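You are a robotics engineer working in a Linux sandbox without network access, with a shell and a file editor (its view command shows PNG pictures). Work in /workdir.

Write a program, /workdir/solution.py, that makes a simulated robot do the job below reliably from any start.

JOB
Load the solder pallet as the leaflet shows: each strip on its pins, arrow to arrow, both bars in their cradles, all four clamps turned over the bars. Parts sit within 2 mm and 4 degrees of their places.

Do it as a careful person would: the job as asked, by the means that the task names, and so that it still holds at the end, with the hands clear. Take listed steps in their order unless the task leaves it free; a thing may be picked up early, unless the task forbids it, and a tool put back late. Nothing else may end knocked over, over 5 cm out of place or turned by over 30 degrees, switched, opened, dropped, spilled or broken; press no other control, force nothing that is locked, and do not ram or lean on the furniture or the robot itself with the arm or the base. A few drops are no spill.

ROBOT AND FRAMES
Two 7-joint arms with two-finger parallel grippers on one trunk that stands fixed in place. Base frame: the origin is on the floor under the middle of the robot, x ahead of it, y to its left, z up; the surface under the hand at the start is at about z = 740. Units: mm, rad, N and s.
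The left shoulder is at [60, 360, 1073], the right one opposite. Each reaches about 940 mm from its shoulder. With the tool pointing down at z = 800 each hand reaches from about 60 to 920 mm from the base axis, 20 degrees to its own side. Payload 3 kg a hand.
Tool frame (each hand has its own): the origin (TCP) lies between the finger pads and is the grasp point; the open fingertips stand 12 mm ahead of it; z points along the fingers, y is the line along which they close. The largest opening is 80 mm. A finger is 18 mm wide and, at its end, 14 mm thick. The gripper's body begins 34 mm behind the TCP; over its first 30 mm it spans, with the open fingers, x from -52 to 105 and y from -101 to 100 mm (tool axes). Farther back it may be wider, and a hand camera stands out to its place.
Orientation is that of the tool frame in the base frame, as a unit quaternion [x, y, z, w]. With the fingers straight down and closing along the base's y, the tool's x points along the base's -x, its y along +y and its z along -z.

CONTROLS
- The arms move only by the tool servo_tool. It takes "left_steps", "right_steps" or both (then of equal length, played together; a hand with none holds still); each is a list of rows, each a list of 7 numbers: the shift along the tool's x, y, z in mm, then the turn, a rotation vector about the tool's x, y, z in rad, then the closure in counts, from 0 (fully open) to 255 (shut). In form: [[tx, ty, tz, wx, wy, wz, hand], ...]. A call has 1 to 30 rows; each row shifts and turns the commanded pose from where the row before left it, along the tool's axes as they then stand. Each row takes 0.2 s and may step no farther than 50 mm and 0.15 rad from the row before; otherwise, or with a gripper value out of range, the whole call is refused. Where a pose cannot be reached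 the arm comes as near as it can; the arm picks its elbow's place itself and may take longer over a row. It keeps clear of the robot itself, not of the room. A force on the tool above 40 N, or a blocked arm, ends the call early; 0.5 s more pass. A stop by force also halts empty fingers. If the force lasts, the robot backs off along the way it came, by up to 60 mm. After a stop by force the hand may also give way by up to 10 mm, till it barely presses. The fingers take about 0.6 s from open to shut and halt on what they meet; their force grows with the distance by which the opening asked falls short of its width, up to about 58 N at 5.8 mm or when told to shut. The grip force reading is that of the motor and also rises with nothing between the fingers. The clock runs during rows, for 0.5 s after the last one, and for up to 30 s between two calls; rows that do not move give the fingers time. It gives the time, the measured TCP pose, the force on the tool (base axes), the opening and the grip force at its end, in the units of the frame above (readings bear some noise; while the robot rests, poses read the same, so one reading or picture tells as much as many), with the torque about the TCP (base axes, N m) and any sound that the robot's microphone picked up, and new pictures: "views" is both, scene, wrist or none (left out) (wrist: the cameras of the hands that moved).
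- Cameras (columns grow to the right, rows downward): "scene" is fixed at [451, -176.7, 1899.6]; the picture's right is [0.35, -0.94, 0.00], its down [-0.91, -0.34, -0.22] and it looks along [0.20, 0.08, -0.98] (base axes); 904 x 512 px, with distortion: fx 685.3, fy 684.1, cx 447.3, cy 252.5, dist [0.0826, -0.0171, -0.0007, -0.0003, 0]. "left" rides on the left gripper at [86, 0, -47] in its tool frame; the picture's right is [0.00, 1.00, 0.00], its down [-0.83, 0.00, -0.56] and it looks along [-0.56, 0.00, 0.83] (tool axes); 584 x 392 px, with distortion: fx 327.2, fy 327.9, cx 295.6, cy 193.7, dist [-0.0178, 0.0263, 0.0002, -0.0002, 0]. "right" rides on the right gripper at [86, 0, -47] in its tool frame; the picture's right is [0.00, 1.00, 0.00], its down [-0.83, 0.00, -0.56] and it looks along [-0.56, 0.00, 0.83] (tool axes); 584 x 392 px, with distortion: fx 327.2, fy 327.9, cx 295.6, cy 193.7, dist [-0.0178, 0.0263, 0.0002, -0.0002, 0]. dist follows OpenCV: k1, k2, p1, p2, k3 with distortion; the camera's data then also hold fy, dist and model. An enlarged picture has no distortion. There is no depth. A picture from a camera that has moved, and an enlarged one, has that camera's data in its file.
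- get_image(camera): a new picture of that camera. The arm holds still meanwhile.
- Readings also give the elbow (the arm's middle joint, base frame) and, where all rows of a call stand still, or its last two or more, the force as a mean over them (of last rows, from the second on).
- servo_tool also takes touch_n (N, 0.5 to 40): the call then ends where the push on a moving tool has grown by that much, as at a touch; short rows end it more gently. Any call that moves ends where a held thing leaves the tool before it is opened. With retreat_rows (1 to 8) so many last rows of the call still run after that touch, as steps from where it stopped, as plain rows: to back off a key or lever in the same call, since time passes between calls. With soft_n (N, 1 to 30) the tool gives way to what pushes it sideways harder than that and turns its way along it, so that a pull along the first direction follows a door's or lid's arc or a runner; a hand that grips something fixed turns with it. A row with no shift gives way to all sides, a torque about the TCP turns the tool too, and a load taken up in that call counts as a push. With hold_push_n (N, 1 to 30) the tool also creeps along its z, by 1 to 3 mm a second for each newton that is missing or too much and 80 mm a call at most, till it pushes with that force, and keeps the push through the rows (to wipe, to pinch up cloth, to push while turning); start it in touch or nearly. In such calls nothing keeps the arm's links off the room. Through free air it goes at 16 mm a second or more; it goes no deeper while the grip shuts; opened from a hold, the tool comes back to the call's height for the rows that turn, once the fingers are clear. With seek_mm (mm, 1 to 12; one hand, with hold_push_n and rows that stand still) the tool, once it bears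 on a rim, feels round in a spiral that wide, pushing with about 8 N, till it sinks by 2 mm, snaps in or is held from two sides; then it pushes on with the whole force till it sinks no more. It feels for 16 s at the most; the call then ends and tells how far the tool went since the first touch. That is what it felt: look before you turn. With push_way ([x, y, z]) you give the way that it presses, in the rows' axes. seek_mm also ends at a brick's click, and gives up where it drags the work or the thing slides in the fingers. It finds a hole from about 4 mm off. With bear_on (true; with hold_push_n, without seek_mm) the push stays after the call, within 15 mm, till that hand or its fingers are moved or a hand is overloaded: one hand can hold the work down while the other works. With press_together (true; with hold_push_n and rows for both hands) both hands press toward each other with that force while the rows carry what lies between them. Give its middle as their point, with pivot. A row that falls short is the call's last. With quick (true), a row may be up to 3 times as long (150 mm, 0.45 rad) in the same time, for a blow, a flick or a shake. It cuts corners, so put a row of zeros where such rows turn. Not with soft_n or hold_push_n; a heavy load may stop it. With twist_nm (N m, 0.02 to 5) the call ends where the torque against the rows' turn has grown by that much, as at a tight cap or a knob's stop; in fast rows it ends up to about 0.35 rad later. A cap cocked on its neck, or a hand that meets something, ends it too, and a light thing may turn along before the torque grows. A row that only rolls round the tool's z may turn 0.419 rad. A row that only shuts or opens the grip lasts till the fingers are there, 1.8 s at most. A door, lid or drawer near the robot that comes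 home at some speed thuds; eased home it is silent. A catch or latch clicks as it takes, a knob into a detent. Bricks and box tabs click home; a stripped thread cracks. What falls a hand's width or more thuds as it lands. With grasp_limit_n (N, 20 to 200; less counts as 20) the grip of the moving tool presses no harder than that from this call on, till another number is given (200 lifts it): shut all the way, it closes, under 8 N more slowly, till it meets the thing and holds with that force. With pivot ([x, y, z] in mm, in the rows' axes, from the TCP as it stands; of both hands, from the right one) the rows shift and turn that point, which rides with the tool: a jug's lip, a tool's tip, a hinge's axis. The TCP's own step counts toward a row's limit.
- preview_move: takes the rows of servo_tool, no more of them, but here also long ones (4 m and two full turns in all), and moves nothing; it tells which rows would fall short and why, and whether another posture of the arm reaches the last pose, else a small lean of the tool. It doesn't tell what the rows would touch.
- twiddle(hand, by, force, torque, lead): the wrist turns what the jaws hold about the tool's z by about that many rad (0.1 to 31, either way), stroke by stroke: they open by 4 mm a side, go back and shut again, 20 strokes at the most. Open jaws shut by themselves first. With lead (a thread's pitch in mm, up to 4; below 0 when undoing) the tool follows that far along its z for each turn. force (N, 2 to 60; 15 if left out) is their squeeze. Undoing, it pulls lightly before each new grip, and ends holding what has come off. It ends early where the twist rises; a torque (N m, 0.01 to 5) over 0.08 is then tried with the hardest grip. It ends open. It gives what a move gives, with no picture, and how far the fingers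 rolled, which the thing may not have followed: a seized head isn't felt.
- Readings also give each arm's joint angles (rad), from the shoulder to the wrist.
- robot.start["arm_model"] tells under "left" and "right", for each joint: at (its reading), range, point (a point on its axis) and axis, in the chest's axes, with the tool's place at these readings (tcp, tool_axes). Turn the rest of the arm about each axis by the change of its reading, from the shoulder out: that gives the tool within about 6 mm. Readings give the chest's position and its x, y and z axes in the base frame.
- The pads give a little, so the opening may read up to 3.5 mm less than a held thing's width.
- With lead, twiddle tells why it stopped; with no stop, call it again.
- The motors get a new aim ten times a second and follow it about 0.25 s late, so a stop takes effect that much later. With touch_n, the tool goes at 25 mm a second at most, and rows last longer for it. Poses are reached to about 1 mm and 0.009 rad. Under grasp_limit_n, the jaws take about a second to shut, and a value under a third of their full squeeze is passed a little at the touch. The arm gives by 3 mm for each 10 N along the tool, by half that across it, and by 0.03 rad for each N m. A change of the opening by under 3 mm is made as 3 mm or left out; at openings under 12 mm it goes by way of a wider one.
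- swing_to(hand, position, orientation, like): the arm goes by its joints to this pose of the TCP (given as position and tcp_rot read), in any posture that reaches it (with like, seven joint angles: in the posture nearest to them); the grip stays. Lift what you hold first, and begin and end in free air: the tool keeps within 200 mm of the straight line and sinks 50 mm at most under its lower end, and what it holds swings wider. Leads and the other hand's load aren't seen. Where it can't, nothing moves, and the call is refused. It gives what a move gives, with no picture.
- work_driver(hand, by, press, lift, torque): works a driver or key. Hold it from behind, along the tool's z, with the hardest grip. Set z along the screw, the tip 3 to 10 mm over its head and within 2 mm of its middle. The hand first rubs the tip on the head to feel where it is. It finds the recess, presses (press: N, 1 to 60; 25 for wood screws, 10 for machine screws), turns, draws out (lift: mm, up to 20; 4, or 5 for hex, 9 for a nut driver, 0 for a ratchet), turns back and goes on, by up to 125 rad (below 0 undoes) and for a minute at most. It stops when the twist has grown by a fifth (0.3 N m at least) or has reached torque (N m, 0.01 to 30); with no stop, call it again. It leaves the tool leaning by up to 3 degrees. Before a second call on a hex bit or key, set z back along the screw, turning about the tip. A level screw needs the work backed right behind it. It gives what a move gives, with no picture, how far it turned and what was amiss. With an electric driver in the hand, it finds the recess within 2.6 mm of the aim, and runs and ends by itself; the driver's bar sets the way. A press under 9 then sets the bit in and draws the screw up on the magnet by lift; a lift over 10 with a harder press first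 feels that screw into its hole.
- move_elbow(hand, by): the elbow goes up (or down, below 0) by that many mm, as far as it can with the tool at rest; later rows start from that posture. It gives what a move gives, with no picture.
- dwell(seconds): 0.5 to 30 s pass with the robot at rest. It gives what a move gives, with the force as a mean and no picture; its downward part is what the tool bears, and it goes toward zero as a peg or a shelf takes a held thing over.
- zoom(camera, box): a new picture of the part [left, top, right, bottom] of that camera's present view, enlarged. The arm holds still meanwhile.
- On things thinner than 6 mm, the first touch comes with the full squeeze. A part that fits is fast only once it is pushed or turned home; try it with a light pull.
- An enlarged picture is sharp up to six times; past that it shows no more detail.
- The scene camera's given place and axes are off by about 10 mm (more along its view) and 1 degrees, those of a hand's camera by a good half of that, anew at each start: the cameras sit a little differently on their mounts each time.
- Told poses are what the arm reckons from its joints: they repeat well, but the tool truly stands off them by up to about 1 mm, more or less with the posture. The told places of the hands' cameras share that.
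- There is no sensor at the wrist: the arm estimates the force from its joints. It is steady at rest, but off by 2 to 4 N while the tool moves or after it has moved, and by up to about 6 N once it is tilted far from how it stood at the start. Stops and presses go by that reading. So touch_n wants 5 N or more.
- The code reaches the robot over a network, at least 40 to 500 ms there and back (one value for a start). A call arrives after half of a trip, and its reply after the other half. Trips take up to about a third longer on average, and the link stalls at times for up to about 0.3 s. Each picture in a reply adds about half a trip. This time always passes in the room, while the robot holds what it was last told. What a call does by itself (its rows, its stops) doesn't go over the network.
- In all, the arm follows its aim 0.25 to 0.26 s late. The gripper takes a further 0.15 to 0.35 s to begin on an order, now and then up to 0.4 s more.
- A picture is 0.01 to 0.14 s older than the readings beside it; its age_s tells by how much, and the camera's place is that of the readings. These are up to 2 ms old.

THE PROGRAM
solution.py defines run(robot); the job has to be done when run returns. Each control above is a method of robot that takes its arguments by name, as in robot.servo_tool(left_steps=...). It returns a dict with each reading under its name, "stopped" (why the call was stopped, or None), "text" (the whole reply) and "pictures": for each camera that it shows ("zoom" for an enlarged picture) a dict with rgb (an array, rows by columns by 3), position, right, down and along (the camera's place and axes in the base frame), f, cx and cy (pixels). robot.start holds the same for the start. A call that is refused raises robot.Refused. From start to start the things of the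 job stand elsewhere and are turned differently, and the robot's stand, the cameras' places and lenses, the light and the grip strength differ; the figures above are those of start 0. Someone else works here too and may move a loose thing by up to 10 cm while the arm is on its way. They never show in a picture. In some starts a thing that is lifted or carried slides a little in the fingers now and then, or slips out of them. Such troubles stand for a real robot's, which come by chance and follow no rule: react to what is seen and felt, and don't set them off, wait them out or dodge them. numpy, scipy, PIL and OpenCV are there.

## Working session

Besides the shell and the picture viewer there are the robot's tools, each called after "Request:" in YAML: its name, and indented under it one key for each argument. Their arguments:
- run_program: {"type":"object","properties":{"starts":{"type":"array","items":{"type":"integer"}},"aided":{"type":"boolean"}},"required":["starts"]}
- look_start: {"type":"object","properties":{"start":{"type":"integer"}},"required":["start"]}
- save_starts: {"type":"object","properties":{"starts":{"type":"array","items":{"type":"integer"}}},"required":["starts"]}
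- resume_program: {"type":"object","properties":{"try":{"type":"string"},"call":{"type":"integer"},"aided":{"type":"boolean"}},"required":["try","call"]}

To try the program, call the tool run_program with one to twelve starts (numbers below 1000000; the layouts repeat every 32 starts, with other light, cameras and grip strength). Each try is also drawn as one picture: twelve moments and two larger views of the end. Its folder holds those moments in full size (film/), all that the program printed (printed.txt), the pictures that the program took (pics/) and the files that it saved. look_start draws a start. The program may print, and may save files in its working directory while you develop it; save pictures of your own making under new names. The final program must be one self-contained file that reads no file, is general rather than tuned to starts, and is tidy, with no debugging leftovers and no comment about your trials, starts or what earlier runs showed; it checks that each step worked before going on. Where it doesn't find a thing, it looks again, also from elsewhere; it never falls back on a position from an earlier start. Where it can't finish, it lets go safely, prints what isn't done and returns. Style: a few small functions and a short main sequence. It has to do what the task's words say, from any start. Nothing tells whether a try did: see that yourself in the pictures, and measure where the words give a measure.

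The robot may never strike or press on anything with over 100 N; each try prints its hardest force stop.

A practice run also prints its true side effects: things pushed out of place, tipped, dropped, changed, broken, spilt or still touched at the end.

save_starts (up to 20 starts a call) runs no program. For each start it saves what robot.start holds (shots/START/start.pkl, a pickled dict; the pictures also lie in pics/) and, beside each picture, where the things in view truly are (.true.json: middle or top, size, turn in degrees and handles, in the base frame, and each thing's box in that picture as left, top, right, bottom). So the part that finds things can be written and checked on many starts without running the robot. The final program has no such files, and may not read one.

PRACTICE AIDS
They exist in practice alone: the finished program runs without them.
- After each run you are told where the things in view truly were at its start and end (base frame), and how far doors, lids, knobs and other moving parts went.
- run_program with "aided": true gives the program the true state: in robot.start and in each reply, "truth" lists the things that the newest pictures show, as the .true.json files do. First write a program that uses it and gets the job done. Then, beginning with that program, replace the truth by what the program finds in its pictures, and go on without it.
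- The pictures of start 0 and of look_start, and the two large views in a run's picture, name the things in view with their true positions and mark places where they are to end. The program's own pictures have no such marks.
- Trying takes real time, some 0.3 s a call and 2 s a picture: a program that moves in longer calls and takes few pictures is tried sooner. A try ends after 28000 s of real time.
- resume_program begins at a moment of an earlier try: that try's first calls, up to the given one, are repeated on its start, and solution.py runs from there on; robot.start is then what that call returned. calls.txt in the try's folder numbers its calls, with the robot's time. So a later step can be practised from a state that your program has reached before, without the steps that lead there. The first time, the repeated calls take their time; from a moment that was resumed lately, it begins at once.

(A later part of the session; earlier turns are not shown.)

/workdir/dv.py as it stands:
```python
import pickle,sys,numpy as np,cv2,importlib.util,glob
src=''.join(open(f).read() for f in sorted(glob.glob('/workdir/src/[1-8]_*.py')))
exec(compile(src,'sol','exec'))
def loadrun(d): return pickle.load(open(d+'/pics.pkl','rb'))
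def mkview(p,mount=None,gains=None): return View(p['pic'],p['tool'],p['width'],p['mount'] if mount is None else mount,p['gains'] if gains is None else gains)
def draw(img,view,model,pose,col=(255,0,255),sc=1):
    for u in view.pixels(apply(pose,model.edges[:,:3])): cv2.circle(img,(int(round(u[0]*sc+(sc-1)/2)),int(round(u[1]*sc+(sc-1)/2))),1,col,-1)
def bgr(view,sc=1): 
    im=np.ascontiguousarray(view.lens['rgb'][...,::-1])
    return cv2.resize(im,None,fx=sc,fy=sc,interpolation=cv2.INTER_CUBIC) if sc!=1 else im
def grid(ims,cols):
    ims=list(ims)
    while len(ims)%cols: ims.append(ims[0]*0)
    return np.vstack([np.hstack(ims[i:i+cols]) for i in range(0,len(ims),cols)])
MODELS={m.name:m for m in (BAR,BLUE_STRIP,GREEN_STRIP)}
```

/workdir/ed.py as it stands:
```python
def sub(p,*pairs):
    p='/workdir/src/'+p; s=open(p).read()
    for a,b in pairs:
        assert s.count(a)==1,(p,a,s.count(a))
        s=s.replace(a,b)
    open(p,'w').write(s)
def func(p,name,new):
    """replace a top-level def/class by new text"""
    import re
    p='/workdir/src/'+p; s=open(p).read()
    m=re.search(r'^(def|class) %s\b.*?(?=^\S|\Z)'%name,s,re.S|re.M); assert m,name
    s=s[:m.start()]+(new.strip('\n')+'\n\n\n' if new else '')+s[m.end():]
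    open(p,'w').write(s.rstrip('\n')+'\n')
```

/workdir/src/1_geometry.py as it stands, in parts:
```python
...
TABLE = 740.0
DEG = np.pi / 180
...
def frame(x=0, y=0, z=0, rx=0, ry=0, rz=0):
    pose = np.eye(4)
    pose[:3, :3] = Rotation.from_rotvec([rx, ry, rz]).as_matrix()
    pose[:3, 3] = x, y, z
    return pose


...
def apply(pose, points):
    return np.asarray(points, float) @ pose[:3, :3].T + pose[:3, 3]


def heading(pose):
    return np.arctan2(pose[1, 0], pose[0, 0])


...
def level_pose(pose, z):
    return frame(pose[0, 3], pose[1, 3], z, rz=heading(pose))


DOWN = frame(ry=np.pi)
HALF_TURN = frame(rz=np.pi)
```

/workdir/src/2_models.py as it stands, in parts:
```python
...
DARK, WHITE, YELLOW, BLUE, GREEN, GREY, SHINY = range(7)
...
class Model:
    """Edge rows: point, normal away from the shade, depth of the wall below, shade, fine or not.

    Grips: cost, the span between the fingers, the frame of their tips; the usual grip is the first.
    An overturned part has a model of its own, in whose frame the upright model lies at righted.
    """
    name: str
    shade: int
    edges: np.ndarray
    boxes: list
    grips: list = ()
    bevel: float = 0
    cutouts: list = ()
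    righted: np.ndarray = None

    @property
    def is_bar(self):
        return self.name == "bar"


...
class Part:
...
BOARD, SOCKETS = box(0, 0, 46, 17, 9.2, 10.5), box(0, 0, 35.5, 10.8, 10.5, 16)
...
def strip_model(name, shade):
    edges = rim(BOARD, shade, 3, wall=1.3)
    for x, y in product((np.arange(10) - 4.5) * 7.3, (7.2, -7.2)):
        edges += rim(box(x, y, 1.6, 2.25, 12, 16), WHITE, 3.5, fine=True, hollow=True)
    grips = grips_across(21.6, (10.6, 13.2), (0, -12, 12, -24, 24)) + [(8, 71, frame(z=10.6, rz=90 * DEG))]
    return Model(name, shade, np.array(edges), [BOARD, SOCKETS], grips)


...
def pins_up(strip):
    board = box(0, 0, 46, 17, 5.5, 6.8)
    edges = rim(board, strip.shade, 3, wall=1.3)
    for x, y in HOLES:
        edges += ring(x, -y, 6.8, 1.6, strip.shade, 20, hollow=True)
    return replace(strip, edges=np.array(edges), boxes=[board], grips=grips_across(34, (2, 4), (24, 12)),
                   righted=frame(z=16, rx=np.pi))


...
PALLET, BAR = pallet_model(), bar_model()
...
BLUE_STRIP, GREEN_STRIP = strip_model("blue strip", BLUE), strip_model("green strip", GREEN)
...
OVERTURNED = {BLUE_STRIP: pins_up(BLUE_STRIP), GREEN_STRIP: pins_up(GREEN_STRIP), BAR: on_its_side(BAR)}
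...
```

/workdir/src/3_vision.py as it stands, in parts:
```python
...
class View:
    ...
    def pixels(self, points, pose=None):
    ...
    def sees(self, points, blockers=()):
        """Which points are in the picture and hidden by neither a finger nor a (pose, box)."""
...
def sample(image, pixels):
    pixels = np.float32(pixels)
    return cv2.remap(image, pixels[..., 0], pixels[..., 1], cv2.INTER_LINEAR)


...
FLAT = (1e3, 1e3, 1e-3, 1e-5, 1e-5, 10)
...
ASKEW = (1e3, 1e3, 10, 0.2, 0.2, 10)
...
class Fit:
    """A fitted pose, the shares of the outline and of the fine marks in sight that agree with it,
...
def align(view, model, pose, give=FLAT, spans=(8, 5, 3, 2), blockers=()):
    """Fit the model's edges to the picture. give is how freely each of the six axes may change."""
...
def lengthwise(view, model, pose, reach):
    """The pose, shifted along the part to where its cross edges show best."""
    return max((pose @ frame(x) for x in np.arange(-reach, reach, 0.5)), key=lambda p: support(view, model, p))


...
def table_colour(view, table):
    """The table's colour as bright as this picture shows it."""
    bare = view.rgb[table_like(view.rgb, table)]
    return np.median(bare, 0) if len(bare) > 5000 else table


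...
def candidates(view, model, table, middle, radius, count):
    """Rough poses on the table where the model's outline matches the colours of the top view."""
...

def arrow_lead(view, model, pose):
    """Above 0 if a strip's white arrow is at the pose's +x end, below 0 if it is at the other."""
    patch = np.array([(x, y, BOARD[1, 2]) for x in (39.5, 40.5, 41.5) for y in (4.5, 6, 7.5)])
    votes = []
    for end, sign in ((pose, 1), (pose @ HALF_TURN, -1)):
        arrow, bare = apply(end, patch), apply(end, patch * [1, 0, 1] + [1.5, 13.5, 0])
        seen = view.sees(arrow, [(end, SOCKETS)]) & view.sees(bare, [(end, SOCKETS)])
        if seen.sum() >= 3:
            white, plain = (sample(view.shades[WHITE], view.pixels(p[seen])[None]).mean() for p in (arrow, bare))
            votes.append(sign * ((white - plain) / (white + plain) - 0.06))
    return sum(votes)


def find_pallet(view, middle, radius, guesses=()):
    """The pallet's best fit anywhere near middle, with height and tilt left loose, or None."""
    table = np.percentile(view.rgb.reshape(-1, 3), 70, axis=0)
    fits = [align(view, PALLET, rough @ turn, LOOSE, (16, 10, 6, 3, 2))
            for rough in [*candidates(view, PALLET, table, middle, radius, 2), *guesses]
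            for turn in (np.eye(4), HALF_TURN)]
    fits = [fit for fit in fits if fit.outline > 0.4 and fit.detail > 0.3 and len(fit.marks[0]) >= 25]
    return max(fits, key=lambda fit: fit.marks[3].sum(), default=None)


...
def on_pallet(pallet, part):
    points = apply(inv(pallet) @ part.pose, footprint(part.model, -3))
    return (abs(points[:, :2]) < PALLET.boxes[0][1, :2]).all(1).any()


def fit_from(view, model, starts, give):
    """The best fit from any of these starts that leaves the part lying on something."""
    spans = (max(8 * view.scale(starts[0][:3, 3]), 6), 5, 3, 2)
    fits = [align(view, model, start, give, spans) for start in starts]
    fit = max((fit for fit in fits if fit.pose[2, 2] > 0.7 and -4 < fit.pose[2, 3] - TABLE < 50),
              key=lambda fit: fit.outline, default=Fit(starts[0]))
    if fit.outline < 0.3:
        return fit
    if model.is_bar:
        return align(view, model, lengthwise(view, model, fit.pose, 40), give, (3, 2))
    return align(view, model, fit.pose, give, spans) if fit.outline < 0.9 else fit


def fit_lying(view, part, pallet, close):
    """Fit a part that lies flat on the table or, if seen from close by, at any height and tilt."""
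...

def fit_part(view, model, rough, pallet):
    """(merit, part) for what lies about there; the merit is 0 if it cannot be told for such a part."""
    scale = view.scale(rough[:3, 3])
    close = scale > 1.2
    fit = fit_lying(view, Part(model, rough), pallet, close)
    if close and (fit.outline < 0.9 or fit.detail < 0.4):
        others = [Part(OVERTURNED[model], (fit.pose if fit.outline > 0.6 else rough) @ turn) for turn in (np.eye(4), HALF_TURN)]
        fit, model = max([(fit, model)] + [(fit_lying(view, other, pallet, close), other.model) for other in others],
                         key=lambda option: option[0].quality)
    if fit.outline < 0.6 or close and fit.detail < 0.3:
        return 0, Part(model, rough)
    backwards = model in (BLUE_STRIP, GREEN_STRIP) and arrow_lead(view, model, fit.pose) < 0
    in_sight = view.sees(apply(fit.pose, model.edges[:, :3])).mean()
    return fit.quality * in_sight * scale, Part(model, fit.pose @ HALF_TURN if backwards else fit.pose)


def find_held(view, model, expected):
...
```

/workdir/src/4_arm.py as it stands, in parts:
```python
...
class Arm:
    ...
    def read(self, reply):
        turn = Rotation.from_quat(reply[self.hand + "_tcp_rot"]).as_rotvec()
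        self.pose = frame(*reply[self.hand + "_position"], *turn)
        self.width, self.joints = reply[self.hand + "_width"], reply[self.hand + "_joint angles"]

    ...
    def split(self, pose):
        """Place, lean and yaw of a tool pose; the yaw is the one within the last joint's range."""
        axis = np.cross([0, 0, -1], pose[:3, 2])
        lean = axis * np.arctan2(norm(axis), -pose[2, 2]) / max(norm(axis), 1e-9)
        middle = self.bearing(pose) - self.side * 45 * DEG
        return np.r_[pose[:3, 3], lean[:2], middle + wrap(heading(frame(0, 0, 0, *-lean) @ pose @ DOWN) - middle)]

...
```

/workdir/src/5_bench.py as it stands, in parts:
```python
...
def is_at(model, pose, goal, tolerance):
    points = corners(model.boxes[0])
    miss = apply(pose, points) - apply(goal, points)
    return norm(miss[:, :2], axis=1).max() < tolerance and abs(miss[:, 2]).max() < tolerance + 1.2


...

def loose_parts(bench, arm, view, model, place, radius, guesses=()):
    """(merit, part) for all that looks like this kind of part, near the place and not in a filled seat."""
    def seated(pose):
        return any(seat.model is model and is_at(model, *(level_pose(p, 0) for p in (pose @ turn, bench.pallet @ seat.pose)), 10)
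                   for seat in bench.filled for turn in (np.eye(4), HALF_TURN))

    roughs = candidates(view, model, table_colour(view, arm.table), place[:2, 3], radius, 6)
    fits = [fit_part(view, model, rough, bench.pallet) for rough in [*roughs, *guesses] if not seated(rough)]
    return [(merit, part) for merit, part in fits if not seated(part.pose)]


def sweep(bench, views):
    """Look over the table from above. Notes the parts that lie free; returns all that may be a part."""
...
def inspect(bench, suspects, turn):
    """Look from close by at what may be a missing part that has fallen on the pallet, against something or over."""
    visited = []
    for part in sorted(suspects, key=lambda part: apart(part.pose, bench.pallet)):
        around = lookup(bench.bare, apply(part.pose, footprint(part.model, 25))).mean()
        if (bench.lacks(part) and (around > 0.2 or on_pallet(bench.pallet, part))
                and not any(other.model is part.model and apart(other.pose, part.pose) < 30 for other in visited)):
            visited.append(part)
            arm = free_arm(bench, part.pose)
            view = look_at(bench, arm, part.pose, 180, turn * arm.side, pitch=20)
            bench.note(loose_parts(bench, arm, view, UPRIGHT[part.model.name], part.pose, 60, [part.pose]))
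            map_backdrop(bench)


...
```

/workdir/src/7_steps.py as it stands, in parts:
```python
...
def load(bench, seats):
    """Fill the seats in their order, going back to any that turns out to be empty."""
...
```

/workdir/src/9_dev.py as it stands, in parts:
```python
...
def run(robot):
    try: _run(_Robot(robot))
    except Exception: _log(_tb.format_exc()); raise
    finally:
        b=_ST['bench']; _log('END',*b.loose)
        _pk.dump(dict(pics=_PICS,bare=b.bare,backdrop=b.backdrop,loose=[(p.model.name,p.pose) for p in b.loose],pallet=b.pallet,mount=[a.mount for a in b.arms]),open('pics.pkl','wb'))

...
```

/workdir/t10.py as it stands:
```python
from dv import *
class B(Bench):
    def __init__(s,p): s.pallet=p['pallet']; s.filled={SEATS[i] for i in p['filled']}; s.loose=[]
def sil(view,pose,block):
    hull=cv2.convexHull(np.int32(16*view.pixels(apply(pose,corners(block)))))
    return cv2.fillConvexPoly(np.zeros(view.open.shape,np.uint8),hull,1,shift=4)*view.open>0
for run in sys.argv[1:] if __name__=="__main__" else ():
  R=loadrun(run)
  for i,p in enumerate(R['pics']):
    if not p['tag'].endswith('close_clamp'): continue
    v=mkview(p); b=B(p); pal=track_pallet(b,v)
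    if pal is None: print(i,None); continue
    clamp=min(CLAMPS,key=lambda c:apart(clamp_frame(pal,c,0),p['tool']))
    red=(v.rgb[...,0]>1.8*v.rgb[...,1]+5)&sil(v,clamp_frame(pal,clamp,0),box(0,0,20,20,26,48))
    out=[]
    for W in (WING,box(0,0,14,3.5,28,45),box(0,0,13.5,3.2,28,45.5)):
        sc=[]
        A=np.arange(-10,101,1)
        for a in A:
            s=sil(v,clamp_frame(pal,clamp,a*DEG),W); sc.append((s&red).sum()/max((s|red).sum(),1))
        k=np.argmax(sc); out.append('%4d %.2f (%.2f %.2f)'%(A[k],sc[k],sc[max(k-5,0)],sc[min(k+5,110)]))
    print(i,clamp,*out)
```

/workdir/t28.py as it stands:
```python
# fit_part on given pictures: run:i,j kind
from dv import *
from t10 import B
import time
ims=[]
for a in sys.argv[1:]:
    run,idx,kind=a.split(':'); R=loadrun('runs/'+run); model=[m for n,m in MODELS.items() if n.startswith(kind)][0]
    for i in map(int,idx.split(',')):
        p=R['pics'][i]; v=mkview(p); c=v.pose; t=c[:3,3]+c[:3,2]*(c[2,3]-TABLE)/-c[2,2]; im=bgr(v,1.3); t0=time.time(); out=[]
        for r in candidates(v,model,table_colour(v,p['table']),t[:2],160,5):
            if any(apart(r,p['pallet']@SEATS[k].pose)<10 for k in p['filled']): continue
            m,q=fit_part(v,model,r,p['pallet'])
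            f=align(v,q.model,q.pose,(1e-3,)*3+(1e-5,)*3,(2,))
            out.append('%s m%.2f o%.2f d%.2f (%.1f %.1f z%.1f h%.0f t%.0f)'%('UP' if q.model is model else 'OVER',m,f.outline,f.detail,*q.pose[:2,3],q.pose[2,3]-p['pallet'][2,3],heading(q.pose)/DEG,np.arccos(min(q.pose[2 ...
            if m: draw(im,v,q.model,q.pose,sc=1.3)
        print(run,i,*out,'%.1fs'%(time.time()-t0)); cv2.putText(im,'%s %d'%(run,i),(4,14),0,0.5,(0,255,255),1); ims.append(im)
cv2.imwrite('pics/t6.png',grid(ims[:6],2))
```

View /workdir/pics/t6.png

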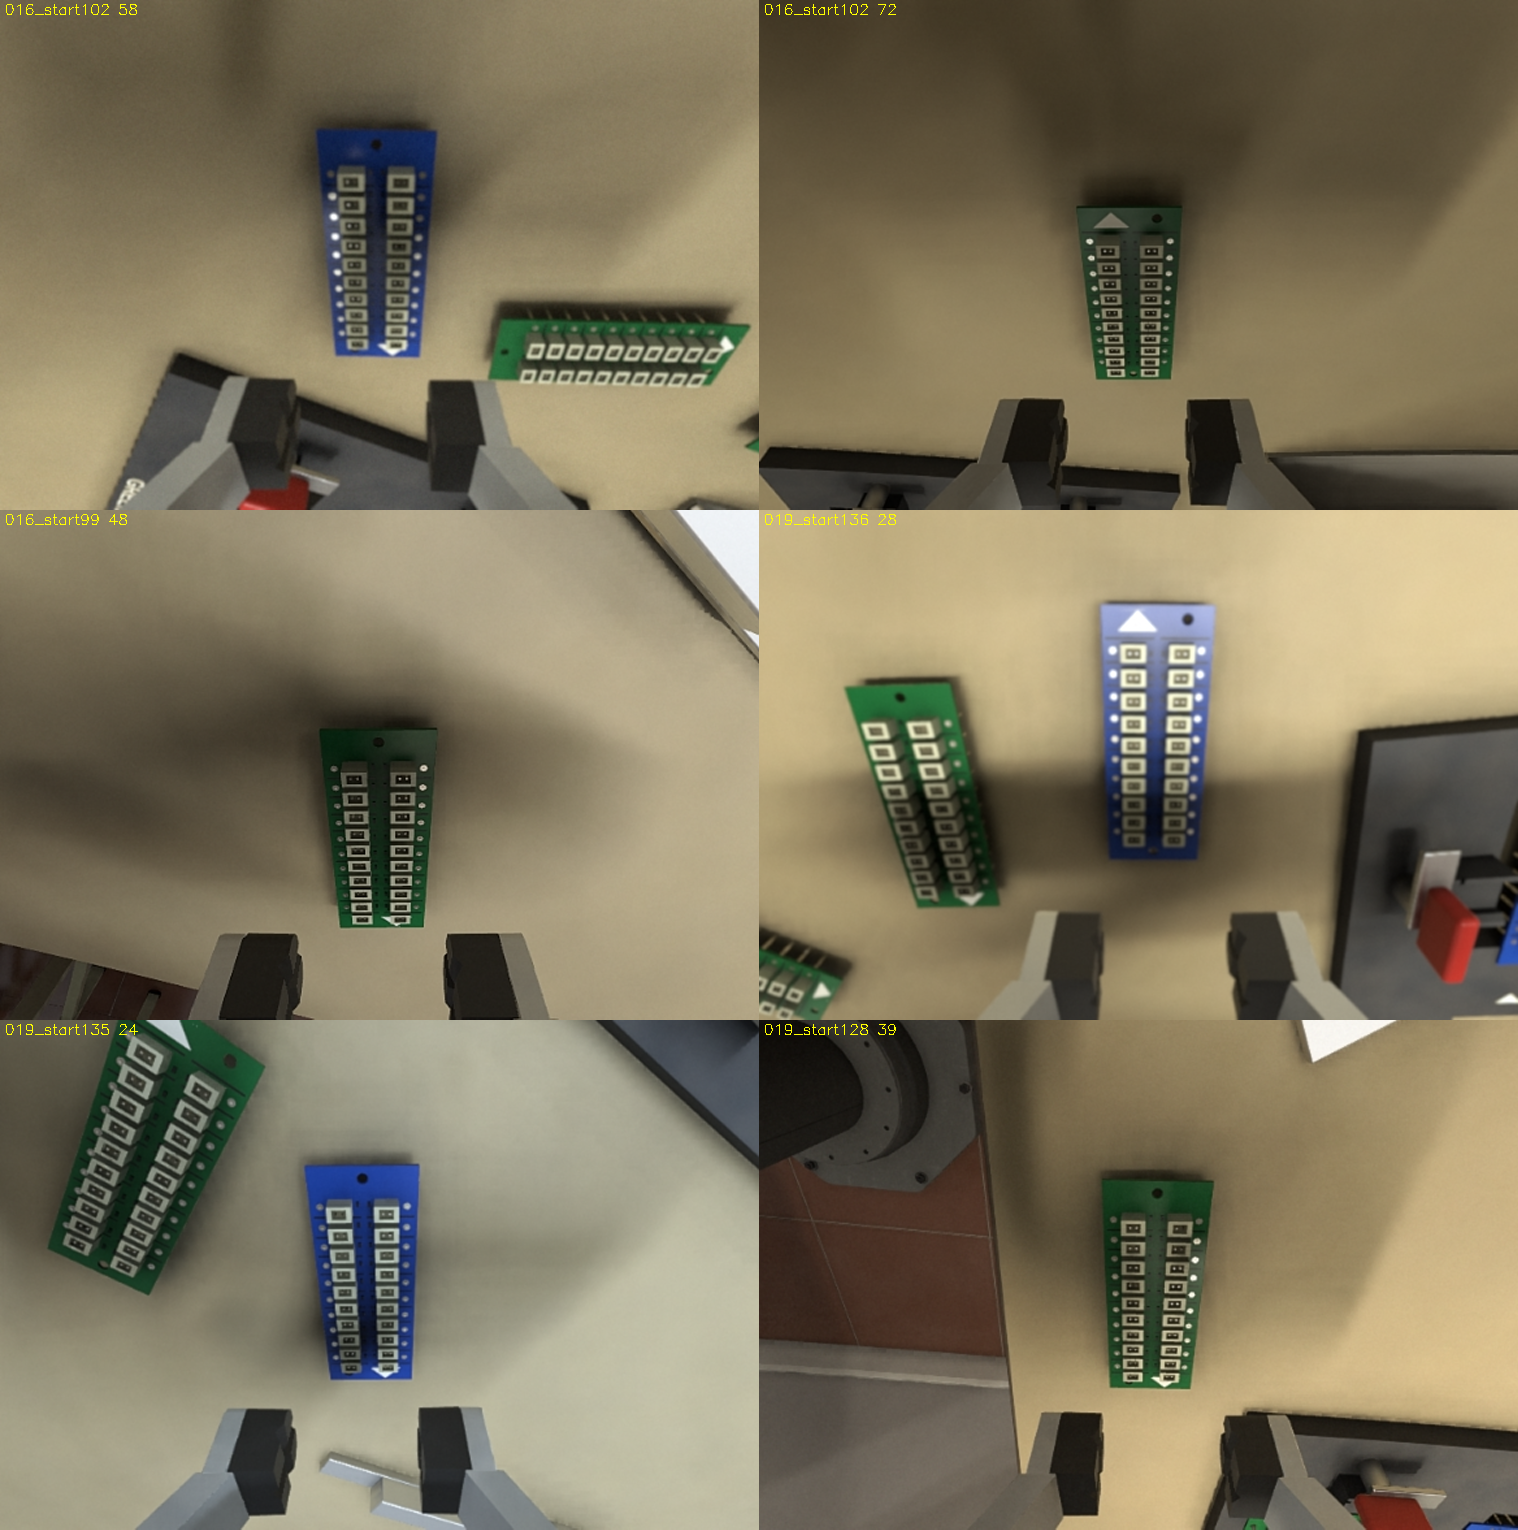

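```bash
cd /workdir && python3 - <<'EOF'
import pickle,numpy as np
v=np.array([x for r in pickle.load(open('/workdir/arrows.pkl','rb')) for x in (r[4]-r[5],r[6]-r[7])]); v=np.sort(v[~np.isnan(v)]); print(v[(v>8)&(v<90)].round())
EOF
cat > t32.py <<'EOF'
from dv import *
from t10 import B
R=loadrun('runs/025_start15'); p=R['pics'][86]; v=mkview(p)
exp=frame(548.8,-134.3,740.3,rz=-15.7*DEG)
for r in [*candidates(v,GREEN_STRIP,table_colour(v,p['table']),exp[:2,3],40,6),exp]:
    for m,t in ((GREEN_STRIP,np.eye(4)),(OVERTURNED[GREEN_STRIP],np.eye(4)),(OVERTURNED[GREEN_STRIP],HALF_TURN)):
        f=fit_lying(v,Part(m,r@t),p['pallet'],True); print(r[:2,3],round(heading(r)/DEG),m.righted is None,f.pose[:3,3].round(1),round(f.outline,2),round(f.detail,2))
    print(fit_part(v,GREEN_STRIP,r,p['pallet'])[0])
EOF
python3 t32.py
```

```text
[ 8.  8.  9.  9. 10. 17. 48. 77. 81. 88. 89. 89. 89. 90.]
[ 548.8 -134.3] 162 True [ 548.1 -134.2  740.3] 0.87 0.72
[ 548.8 -134.3] 162 False [ 548.5 -134.2  743.4] 0.77 0.22
[ 548.8 -134.3] 162 False [ 548.6 -134.5  744. ] 0.99 0.68
3.6769293310416202
[ 548.8 -134.3] -16 True [ 548.1 -134.2  740.3] 0.87 0.72
[ 548.8 -134.3] -16 False [ 548.6 -134.5  744.1] 0.98 0.65
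[ 548.8 -134.3] -16 False [ 548.6 -134.2  743.3] 0.77 0.22
3.545936285224968
```

```bash
cd /workdir && cat > t33.py <<'EOF'
# flat / askew / overturned qualities in the pick pictures
from dv import *
import re,multiprocessing as mp
def job(run):
    R=loadrun(run); L=open(run+'/log.txt').read().split('\n'); cur=None; out=[]
    for l in L:
        m=re.search(r'>pick +Carry\((\w+) (blue strip|green strip|bar)(OVER)?\[(\S+) (\S+) (\S+) h(\S+)',l)
        if m: cur=m
        m=re.match(r' *pic (\d+)',l)
        if m and cur:
            i=int(m[1]); p=R['pics'][i]; c=cur; cur=None
            if 'pick' not in p['tag'] or c[3]: continue
            v=mkview(p); model=MODELS[c[2]]; r=frame(float(c[4]),float(c[5]),p['pallet'][2,3],rz=float(c[7])*DEG)
            if model is not BAR and i%4: continue
            f=fit_from(v,model,[r],FLAT)
            ray = v.pose[:3, 3] - apply(r, [0, 0, 10]); pitch = 25 / model.boxes[0][1, 0] / 2
            starts = [frame(*ray / ray[2] * h) @ r @ frame(0, 0, 0, *tilt) for h in (4, 16, 28)[:2 + model.is_bar] for tilt in ((0, 0), (0.35, 0), (-0.35, 0), (0, pitch), (0, -pitch))]
            a=fit_from(v,model,[f.pose,*starts],ASKEW)
            o=max((fit_lying(v,Part(OVERTURNED[model],f.pose@t),p['pallet'],True) for t in (np.eye(4),HALF_TURN)),key=lambda f:f.quality)
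            out.append('%s %d %s flat %.2f %.2f askew %.2f %.2f z%.1f t%.0f over %.2f %.2f z%.0f t%.0f'%(run[5:],i,c[2][:2],f.outline,f.detail,a.outline,a.detail,a.pose[2,3]-r[2,3],np.arccos(a.pose[2,2])/DEG,o.outline,o.detail,o.pose[2,3]-r[2,3],np.arccos(min(o.pose[2,2],1))/DEG))
    return out
runs=[r for r in sorted(glob.glob('runs/01[69]*')+glob.glob('runs/02[15]*'))]
with mp.Pool(2) as P:
    for o in P.map(job,runs): print('\n'.join(o))
EOF
timeout 570 python3 t33.py > o1.txt; grep " ba " o1.txt | cut -c5-; grep -v " ba " o1.txt | awk '$5+$6<1.95' | cut -c5-; wc -l o1.txt
```

```text
start100 49 ba flat 0.97 0.50 askew 1.00 0.67 z-2.8 t1 over 0.85 0.58 z-2 t44
start100 57 ba flat 0.97 0.65 askew 1.00 0.67 z-3.0 t1 over 0.76 0.71 z5 t45
start100 65 ba flat 0.97 0.67 askew 1.00 0.67 z-3.1 t1 over 0.86 0.53 z6 t46
start100 73 ba flat 0.97 0.52 askew 1.00 0.73 z-2.7 t0 over 0.77 0.50 z3 t44
start100 78 ba flat 0.97 0.59 askew 0.99 0.85 z-1.9 t1 over 0.85 0.58 z-12 t40
start102 81 ba flat 0.98 0.67 askew 0.99 0.91 z-1.5 t0 over 0.85 0.47 z5 t45
start102 85 ba flat 0.98 0.50 askew 0.99 0.73 z-1.5 t1 over 0.83 0.34 z5 t46
start107 51 ba flat 0.97 0.55 askew 0.97 1.00 z-1.4 t1 over 0.74 0.45 z14 t42
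start107 56 ba flat 0.95 0.47 askew 0.97 0.88 z-3.0 t1 over 0.86 0.55 z-9 t37
start113 59 ba flat 0.97 0.67 askew 0.97 0.68 z-0.1 t1 over 0.79 0.42 z12 t44
start113 67 ba flat 0.97 0.53 askew 0.97 0.83 z-0.9 t1 over 0.78 0.53 z6 t41
start113 71 ba flat 1.00 0.71 askew 0.97 0.79 z-4.0 t1 over 0.78 0.55 z4 t43
start123 59 ba flat 0.98 0.50 askew 0.88 0.47 z-2.5 t2 over 0.83 0.32 z-1 t44
start123 67 ba flat 1.00 0.50 askew 1.00 0.75 z-2.8 t1 over 0.76 0.55 z-6 t41
start123 71 ba flat 0.97 0.47 askew 0.99 0.97 z-2.1 t1 over 0.86 0.47 z4 t45
start99 59 ba flat 0.97 0.56 askew 0.99 0.59 z-3.2 t0 over 0.75 0.45 z1 t38
start99 67 ba flat 0.96 0.55 askew 1.00 0.77 z-2.9 t0 over 0.77 0.55 z-4 t38
start99 83 ba flat 0.99 0.76 askew 0.96 0.83 z-4.8 t2 over 0.77 0.53 z3 t41
start99 100 ba flat 0.98 0.62 askew 0.99 0.71 z-4.2 t1 over 0.80 0.58 z-8 t37
start99 116 ba flat 0.95 0.59 askew 1.00 0.83 z-2.6 t0 over 0.75 0.55 z2 t42
start99 124 ba flat 0.95 0.53 askew 0.99 0.68 z-2.4 t0 over 0.80 0.58 z-8 t38
start99 132 ba flat 0.97 0.76 askew 1.00 0.83 z-2.5 t1 over 0.79 0.61 z-7 t39
start99 140 ba flat 0.97 0.67 askew 1.00 0.83 z-1.8 t1 over 0.83 0.42 z4 t47
start99 148 ba flat 0.97 0.56 askew 0.99 0.67 z-2.3 t0 over 0.81 0.48 z-4 t40
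start99 166 ba flat 0.97 0.50 askew 0.98 0.65 z-3.3 t1 over 0.80 0.55 z-5 t39
start99 175 ba flat 0.97 0.61 askew 1.00 0.80 z-1.8 t0 over 0.82 0.55 z-6 t40
start99 192 ba flat 0.97 0.62 askew 1.00 0.80 z-1.7 t1 over 0.79 0.47 z11 t45
start99 198 ba flat 0.98 0.67 askew 0.91 0.80 z-0.2 t2 over 0.81 0.47 z4 t46
start99 206 ba flat 0.97 0.76 askew 1.00 0.89 z-0.5 t1 over 0.84 0.50 z4 t46
start99 214 ba flat 0.97 0.56 askew 0.85 0.85 z0.4 t2 over 0.80 0.47 z6 t47
start99 222 ba flat 0.97 0.67 askew 0.94 0.85 z-0.8 t2 over 0.79 0.55 z4 t46
start99 230 ba flat 0.97 0.67 askew 0.91 0.80 z-0.9 t1 over 0.79 0.55 z4 t46
start99 238 ba flat 0.96 0.52 askew 0.97 0.82 z-0.7 t1 over 0.79 0.55 z3 t46
start99 246 ba flat 0.97 0.86 askew 1.00 0.83 z-2.8 t1 over 0.88 0.47 z5 t46
start99 254 ba flat 0.97 0.50 askew 0.92 0.71 z-1.0 t2 over 0.83 0.53 z3 t46
start99 262 ba flat 0.97 0.80 askew 1.00 0.80 z-2.9 t1 over 0.85 0.55 z3 t46
start99 270 ba flat 0.96 0.71 askew 0.98 0.86 z-0.6 t2 over 0.88 0.45 z5 t47
start99 278 ba flat 0.97 0.67 askew 0.97 0.83 z-1.2 t1 over 0.86 0.47 z5 t46
start99 286 ba flat 0.97 0.65 askew 0.98 0.71 z-0.9 t2 over 0.77 0.55 z5 t46
start99 294 ba flat 0.97 0.80 askew 0.99 0.98 z-2.8 t1 over 0.84 0.55 z-10 t41
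start99 302 ba flat 0.97 0.64 askew 0.94 0.73 z-0.3 t2 over 0.83 0.47 z3 t46
start128 50 ba flat 0.97 0.50 askew 1.00 0.71 z-1.5 t0 over 0.84 0.39 z8 t43
start128 53 ba flat 0.99 0.55 askew 0.99 0.73 z-0.8 t1 over 0.82 0.42 z4 t44
start129 66 ba flat 0.97 0.71 askew 0.97 0.83 z-1.8 t0 over 0.84 0.47 z3 t45
start129 70 ba flat 0.99 0.98 askew 0.99 0.93 z-2.1 t0 over 0.83 0.47 z-4 t41
start133 57 ba flat 0.98 0.71 askew 0.98 0.71 z-0.7 t0 over 0.83 0.58 z-8 t40
start133 60 ba flat 0.98 0.61 askew 0.99 0.77 z-2.9 t1 over 0.83 0.47 z6 t46
start135 51 ba flat 0.99 0.62 askew 1.00 0.86 z-1.6 t0 over 0.81 0.65 z3 t41
start135 65 ba flat 0.97 0.56 askew 0.99 0.95 z-2.3 t1 over 0.83 0.42 z6 t47
start135 70 ba flat 0.98 0.68 askew 0.99 0.80 z-0.7 t0 over 0.74 0.47 z7 t38
start135 81 ba flat 0.95 0.50 askew 0.97 0.68 z-2.8 t1 over 0.76 0.52 z-8 t39
start136 58 ba flat 0.94 0.75 askew 0.93 0.75 z-0.7 t0 over 0.74 0.45 z-6 t39
start136 61 ba flat 0.97 0.82 askew 0.97 0.80 z-0.7 t1 over 0.86 0.47 z4 t44
start140 63 ba flat 0.97 0.79 askew 0.97 0.83 z-0.1 t1 over 0.85 0.50 z4 t43
start140 71 ba flat 0.97 0.70 askew 0.97 0.68 z-0.3 t1 over 0.78 0.53 z4 t44
start140 74 ba flat 0.99 0.53 askew 1.00 0.62 z-1.9 t1 over 0.81 0.50 z2 t42
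start142 54 ba flat 0.98 0.67 askew 1.00 0.83 z-2.0 t0 over 0.80 0.47 z-3 t41
start142 59 ba flat 0.99 0.85 askew 0.97 0.83 z-0.5 t2 over 0.85 0.55 z2 t46
start142 68 ba flat 0.97 0.59 askew 0.99 0.91 z-1.0 t1 over 0.88 0.45 z7 t46
start15 110 ba flat 0.97 0.61 askew 1.00 0.94 z-1.6 t1 over 0.77 0.58 z5 t45
start15 134 ba flat 0.38 0.71 askew 0.61 0.75 z22.8 t7 over 0.65 0.94 z23 t7
start16 113 ba flat 0.97 0.77 askew 0.97 0.85 z-1.1 t0 over 0.83 0.47 z4 t42
start16 125 ba flat 0.75 0.50 askew 0.99 0.86 z10.0 t1 over 0.83 0.42 z1 t34
start16 128 ba flat 0.98 0.64 askew 1.00 0.98 z-1.2 t0 over 0.80 0.47 z-9 t38
start16 139 ba flat 0.88 0.42 askew 0.99 0.80 z9.6 t2 over 0.81 0.68 z10 t42
start113 24 bl flat 0.00 0.00 askew 0.00 0.00 z0.0 t0 over 0.00 0.00 z0 t0
start142 56 bl flat 0.55 0.03 askew 1.00 0.04 z7.7 t18 over 1.00 1.00 z11 t17
start142 76 bl flat 0.57 0.03 askew 1.00 0.00 z7.0 t17 over 1.00 1.00 z10 t17
start15 88 gr flat 0.85 0.79 askew 1.00 1.00 z-0.3 t2 over 0.79 0.65 z3 t6
start16 64 bl flat 0.08 0.42 askew 1.00 1.00 z6.9 t12 over 0.90 0.70 z11 t16
122 o1.txt
```

```bash
cd /workdir && cat ed.py && python3 - <<'EOF'
from ed import *
f='src/3_vision.py'
func(f,'arrow_lead','''def arrow_lead(view, pose):
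    """Above 0 if a strip's white arrow is at the pose's +x end, below 0 if it is at the other."""
    patch = np.array([(x, y, BOARD[1, 2]) for x in (39.5, 40.5, 41.5) for y in (4.5, 6, 7.5)])
    lead = 0
    for end, sign in ((pose, 1), (pose @ HALF_TURN, -1)):
        arrow, bare = apply(end, patch), apply(end, patch * [1, 0, 1] + [1.5, 13.5, 0])
        sockets = [(end, SOCKETS + [[-1.5, -1, 0], [1.5, 1, 0.5]])]
        seen = view.sees(arrow, sockets) & view.sees(bare, sockets)
        if seen.sum() >= 3:
            white, plain = (sample(view.shades[WHITE], view.pixels(p[seen])[None]).mean() for p in (arrow, bare))
            lead += sign * (white - plain - 30)
    return lead
''')
func(f,'fit_from','''def fit_from(view, model, starts, give):
    """The best fit from any of these starts that leaves the part lying on something."""
    spans = (max(8 * view.scale(starts[0][:3, 3]), 6), 5, 3, 2)
    fits = [align(view, model, start, give, spans) for start in starts]
    steepest = (max(model.rolls) + 12) * DEG
    fit = max((fit for fit in fits if fit.pose[2, 2] > np.cos(steepest) and -4 < fit.pose[2, 3] - TABLE < 50),
              key=lambda fit: fit.quality, default=Fit(starts[0]))
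    if fit.outline < 0.3:
        return fit
    if model.is_bar:
        return align(view, model, lengthwise(view, model, fit.pose, 40), give, (3, 2))
    return align(view, model, fit.pose, give, spans) if fit.outline < 0.9 else fit
''')
func(f,'fit_lying','''def fit_flat(view, part, pallet):
    rough = level_pose(part.pose, pallet[2, 3])
    return Fit(rough) if on_pallet(pallet, part) else fit_from(view, part.model, [rough], FLAT)


def fit_askew(view, part, pallet):
    """Fit a part that may lie on something or lean against it."""
    model, rough = part.model, level_pose(part.pose, pallet[2, 3])
    ray = view.pose[:3, 3] - apply(rough, [0, 0, 10])
    pitch = 12 / model.boxes[0][1, 0]
    tilts = [(0, 0), (0, pitch), (0, -pitch)] + [(side * roll * DEG, 0) for roll in model.rolls for side in (1, -1)]
    starts = [frame(*ray / ray[2] * height) @ rough @ frame(0, 0, 10, *tilt) @ frame(z=-10)
              for height in (4, 16, 28)[:2 + model.is_bar] for tilt in tilts]
    return fit_from(view, model, [part.pose, *starts], ASKEW)
''')
func(f,'fit_part','''def fit_part(view, model, rough, pallet):
    """(merit, part) for what lies about there; the merit is 0 if it cannot be told for such a part."""
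    scale = view.scale(rough[:3, 3])
    close = scale > 1.2
    postures = [Part(model, rough)] + [Part(OVERTURNED[model], rough @ turn) for turn in EITHER_WAY if close]
    for method in (fit_flat, fit_askew) if close else (fit_flat,):
        fit, posture = max(((method(view, part, pallet), part.model) for part in postures),
                           key=lambda option: option[0].quality)
        if fit.outline > 0.92 and fit.detail > (0.4 if model.is_bar else 0.8):
            break
    if fit.outline < 0.6 or close and (fit.outline < 0.78 or fit.detail < 0.4):
        return 0, Part(model, rough)
    backwards = posture in (BLUE_STRIP, GREEN_STRIP) and arrow_lead(view, fit.pose) < 0
    in_sight = view.sees(apply(fit.pose, posture.edges[:, :3])).mean()
    return fit.quality * in_sight * scale, Part(posture, fit.pose @ HALF_TURN if backwards else fit.pose)
''')
sub(f,("""            for rough in [*candidates(view, PALLET, table, middle, radius, 2), *guesses]
            for turn in (np.eye(4), HALF_TURN)]""","""            for rough in [*candidates(view, PALLET, table, middle, radius, 2), *guesses] for turn in EITHER_WAY]"""))
sub('src/1_geometry.py',("HALF_TURN = frame(rz=np.pi)\n","HALF_TURN = frame(rz=np.pi)\nEITHER_WAY = (np.eye(4), HALF_TURN)\n"))
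sub('src/2_models.py',("    bevel: float = 0\n","    rolls: tuple = (20,)\n    bevel: float = 0\n"),
 ("    An overturned part has","    Rolls: the angles about its length, in degrees, at which it may lean.\n    An overturned part has"),
 ("[BOARD, SOCKETS], grips)","[BOARD, SOCKETS], grips, rolls=(20, 45, 66))"),
 ("                   righted=frame(z=16, rx=np.pi))","                   rolls=(20,), righted=frame(z=16, rx=np.pi))"))
f='src/5_bench.py'
func(f,'loose_parts','''def loose_parts(bench, arm, view, model, place, radius, guesses=()):
    """(merit, part) for all that looks like this kind of part, near the place and not in a filled seat."""
    seats = [level_pose(bench.pallet @ seat.pose @ turn, 0)
             for seat in bench.filled if seat.model is model for turn in EITHER_WAY]

    def seated(pose):
        return any(is_at(model, level_pose(pose, 0), seat, 10) for seat in seats)

    roughs = candidates(view, model, table_colour(view, arm.table), place[:2, 3], radius, 6)
    fits = [fit_part(view, model, rough, bench.pallet) for rough in [*roughs, *guesses] if not seated(rough)]
    return [(merit, part) for merit, part in fits if not seated(part.pose)]
''')
sub(f,("UPRIGHT[part.model.name], part.pose, 60, [part.pose]","UPRIGHT[part.model.name], part.pose, 130, [part.pose]"))
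EOF
python3 t28.py 025_start15:86,87:gr 025_start15:120,121,122,123,124,133,134,135,145:ba; python3 t28.py 024_start128:98,100:gr 025_start16:64:bl 025_start16:125,139:ba 021_start142:56:bl
```

```text
def sub(p,*pairs):
    p='/workdir/src/'+p; s=open(p).read()
    for a,b in pairs:
        assert s.count(a)==1,(p,a,s.count(a))
        s=s.replace(a,b)
    open(p,'w').write(s)
def func(p,name,new):
    """replace a top-level def/class by new text"""
    import re
    p='/workdir/src/'+p; s=open(p).read()
    m=re.search(r'^(def|class) %s\b.*?(?=^\S|\Z)'%name,s,re.S|re.M); assert m,name
    s=s[:m.start()]+(new.strip('\n')+'\n\n\n' if new else '')+s[m.end():]
    open(p,'w').write(s.rstrip('\n')+'\n')
025_start15 86 UP m4.38 o1.00 d1.00 (549.1 -134.5 z0.2 h-16 t3) 0.3s
025_start15 87 UP m4.13 o1.00 d1.00 (549.1 -134.5 z0.2 h164 t3) 0.4s
025_start15 120 OVER m1.61 o1.00 d0.95 (680.1 -250.2 z9.7 h60 t9) 2.7s
025_start15 121 UP m1.98 o0.95 d0.77 (681.6 -259.9 z2.5 h60 t25) - 3.9s
025_start15 122 OVER m2.47 o1.00 d0.95 (684.4 -246.0 z0.9 h60 t7) 2.4s
025_start15 123 UP m1.89 o0.88 d0.82 (672.4 -272.7 z33.5 h61 t13) 2.5s
025_start15 124 OVER m2.92 o1.00 d1.00 (683.8 -247.9 z2.5 h61 t8) 2.5s
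025_start15 133 OVER m1.59 o1.00 d0.95 (680.7 -250.3 z9.0 h61 t8) 2.7s
025_start15 134 - 0.2s
025_start15 135 - 0.2s
025_start15 145 OVER m1.66 o1.00 d0.95 (680.1 -250.1 z9.8 h60 t9) 2.7s
024_start128 98 UP m1.16 o1.00 d0.51 (579.2 190.3 z10.2 h5 t31) 0.5s
024_start128 100 UP m2.31 o1.00 d0.99 (801.0 -395.3 z-0.0 h142 t0) - - 3.3s
025_start16 64 - UP m4.06 o1.00 d1.00 (676.8 -227.2 z6.9 h-3 t12) - 4.6s
025_start16 125 UP m2.58 o0.99 d0.86 (499.6 -173.0 z10.0 h90 t1) 0.9s
025_start16 139 UP m2.71 o0.99 d0.80 (607.6 -273.6 z9.6 h79 t2) 1.0s
021_start142 56 OVER m1.96 o0.63 d0.33 (754.9 -300.7 z4.9 h88 t5) OVER m1.82 o0.49 d0.25 (691.5 -295.4 z-4.1 h-89 t0) 3.6sTraceback (most recent call last):
  File "<stdin>", line 3, in <module>
  File "/workdir/ed.py", line 10, in func
    p='/workdir/src/'+p; s=open(p).read()
                           ~~~~^^^
FileNotFoundError: [Errno 2] No such file or directory: '/workdir/src/src/3_vision.py'
```

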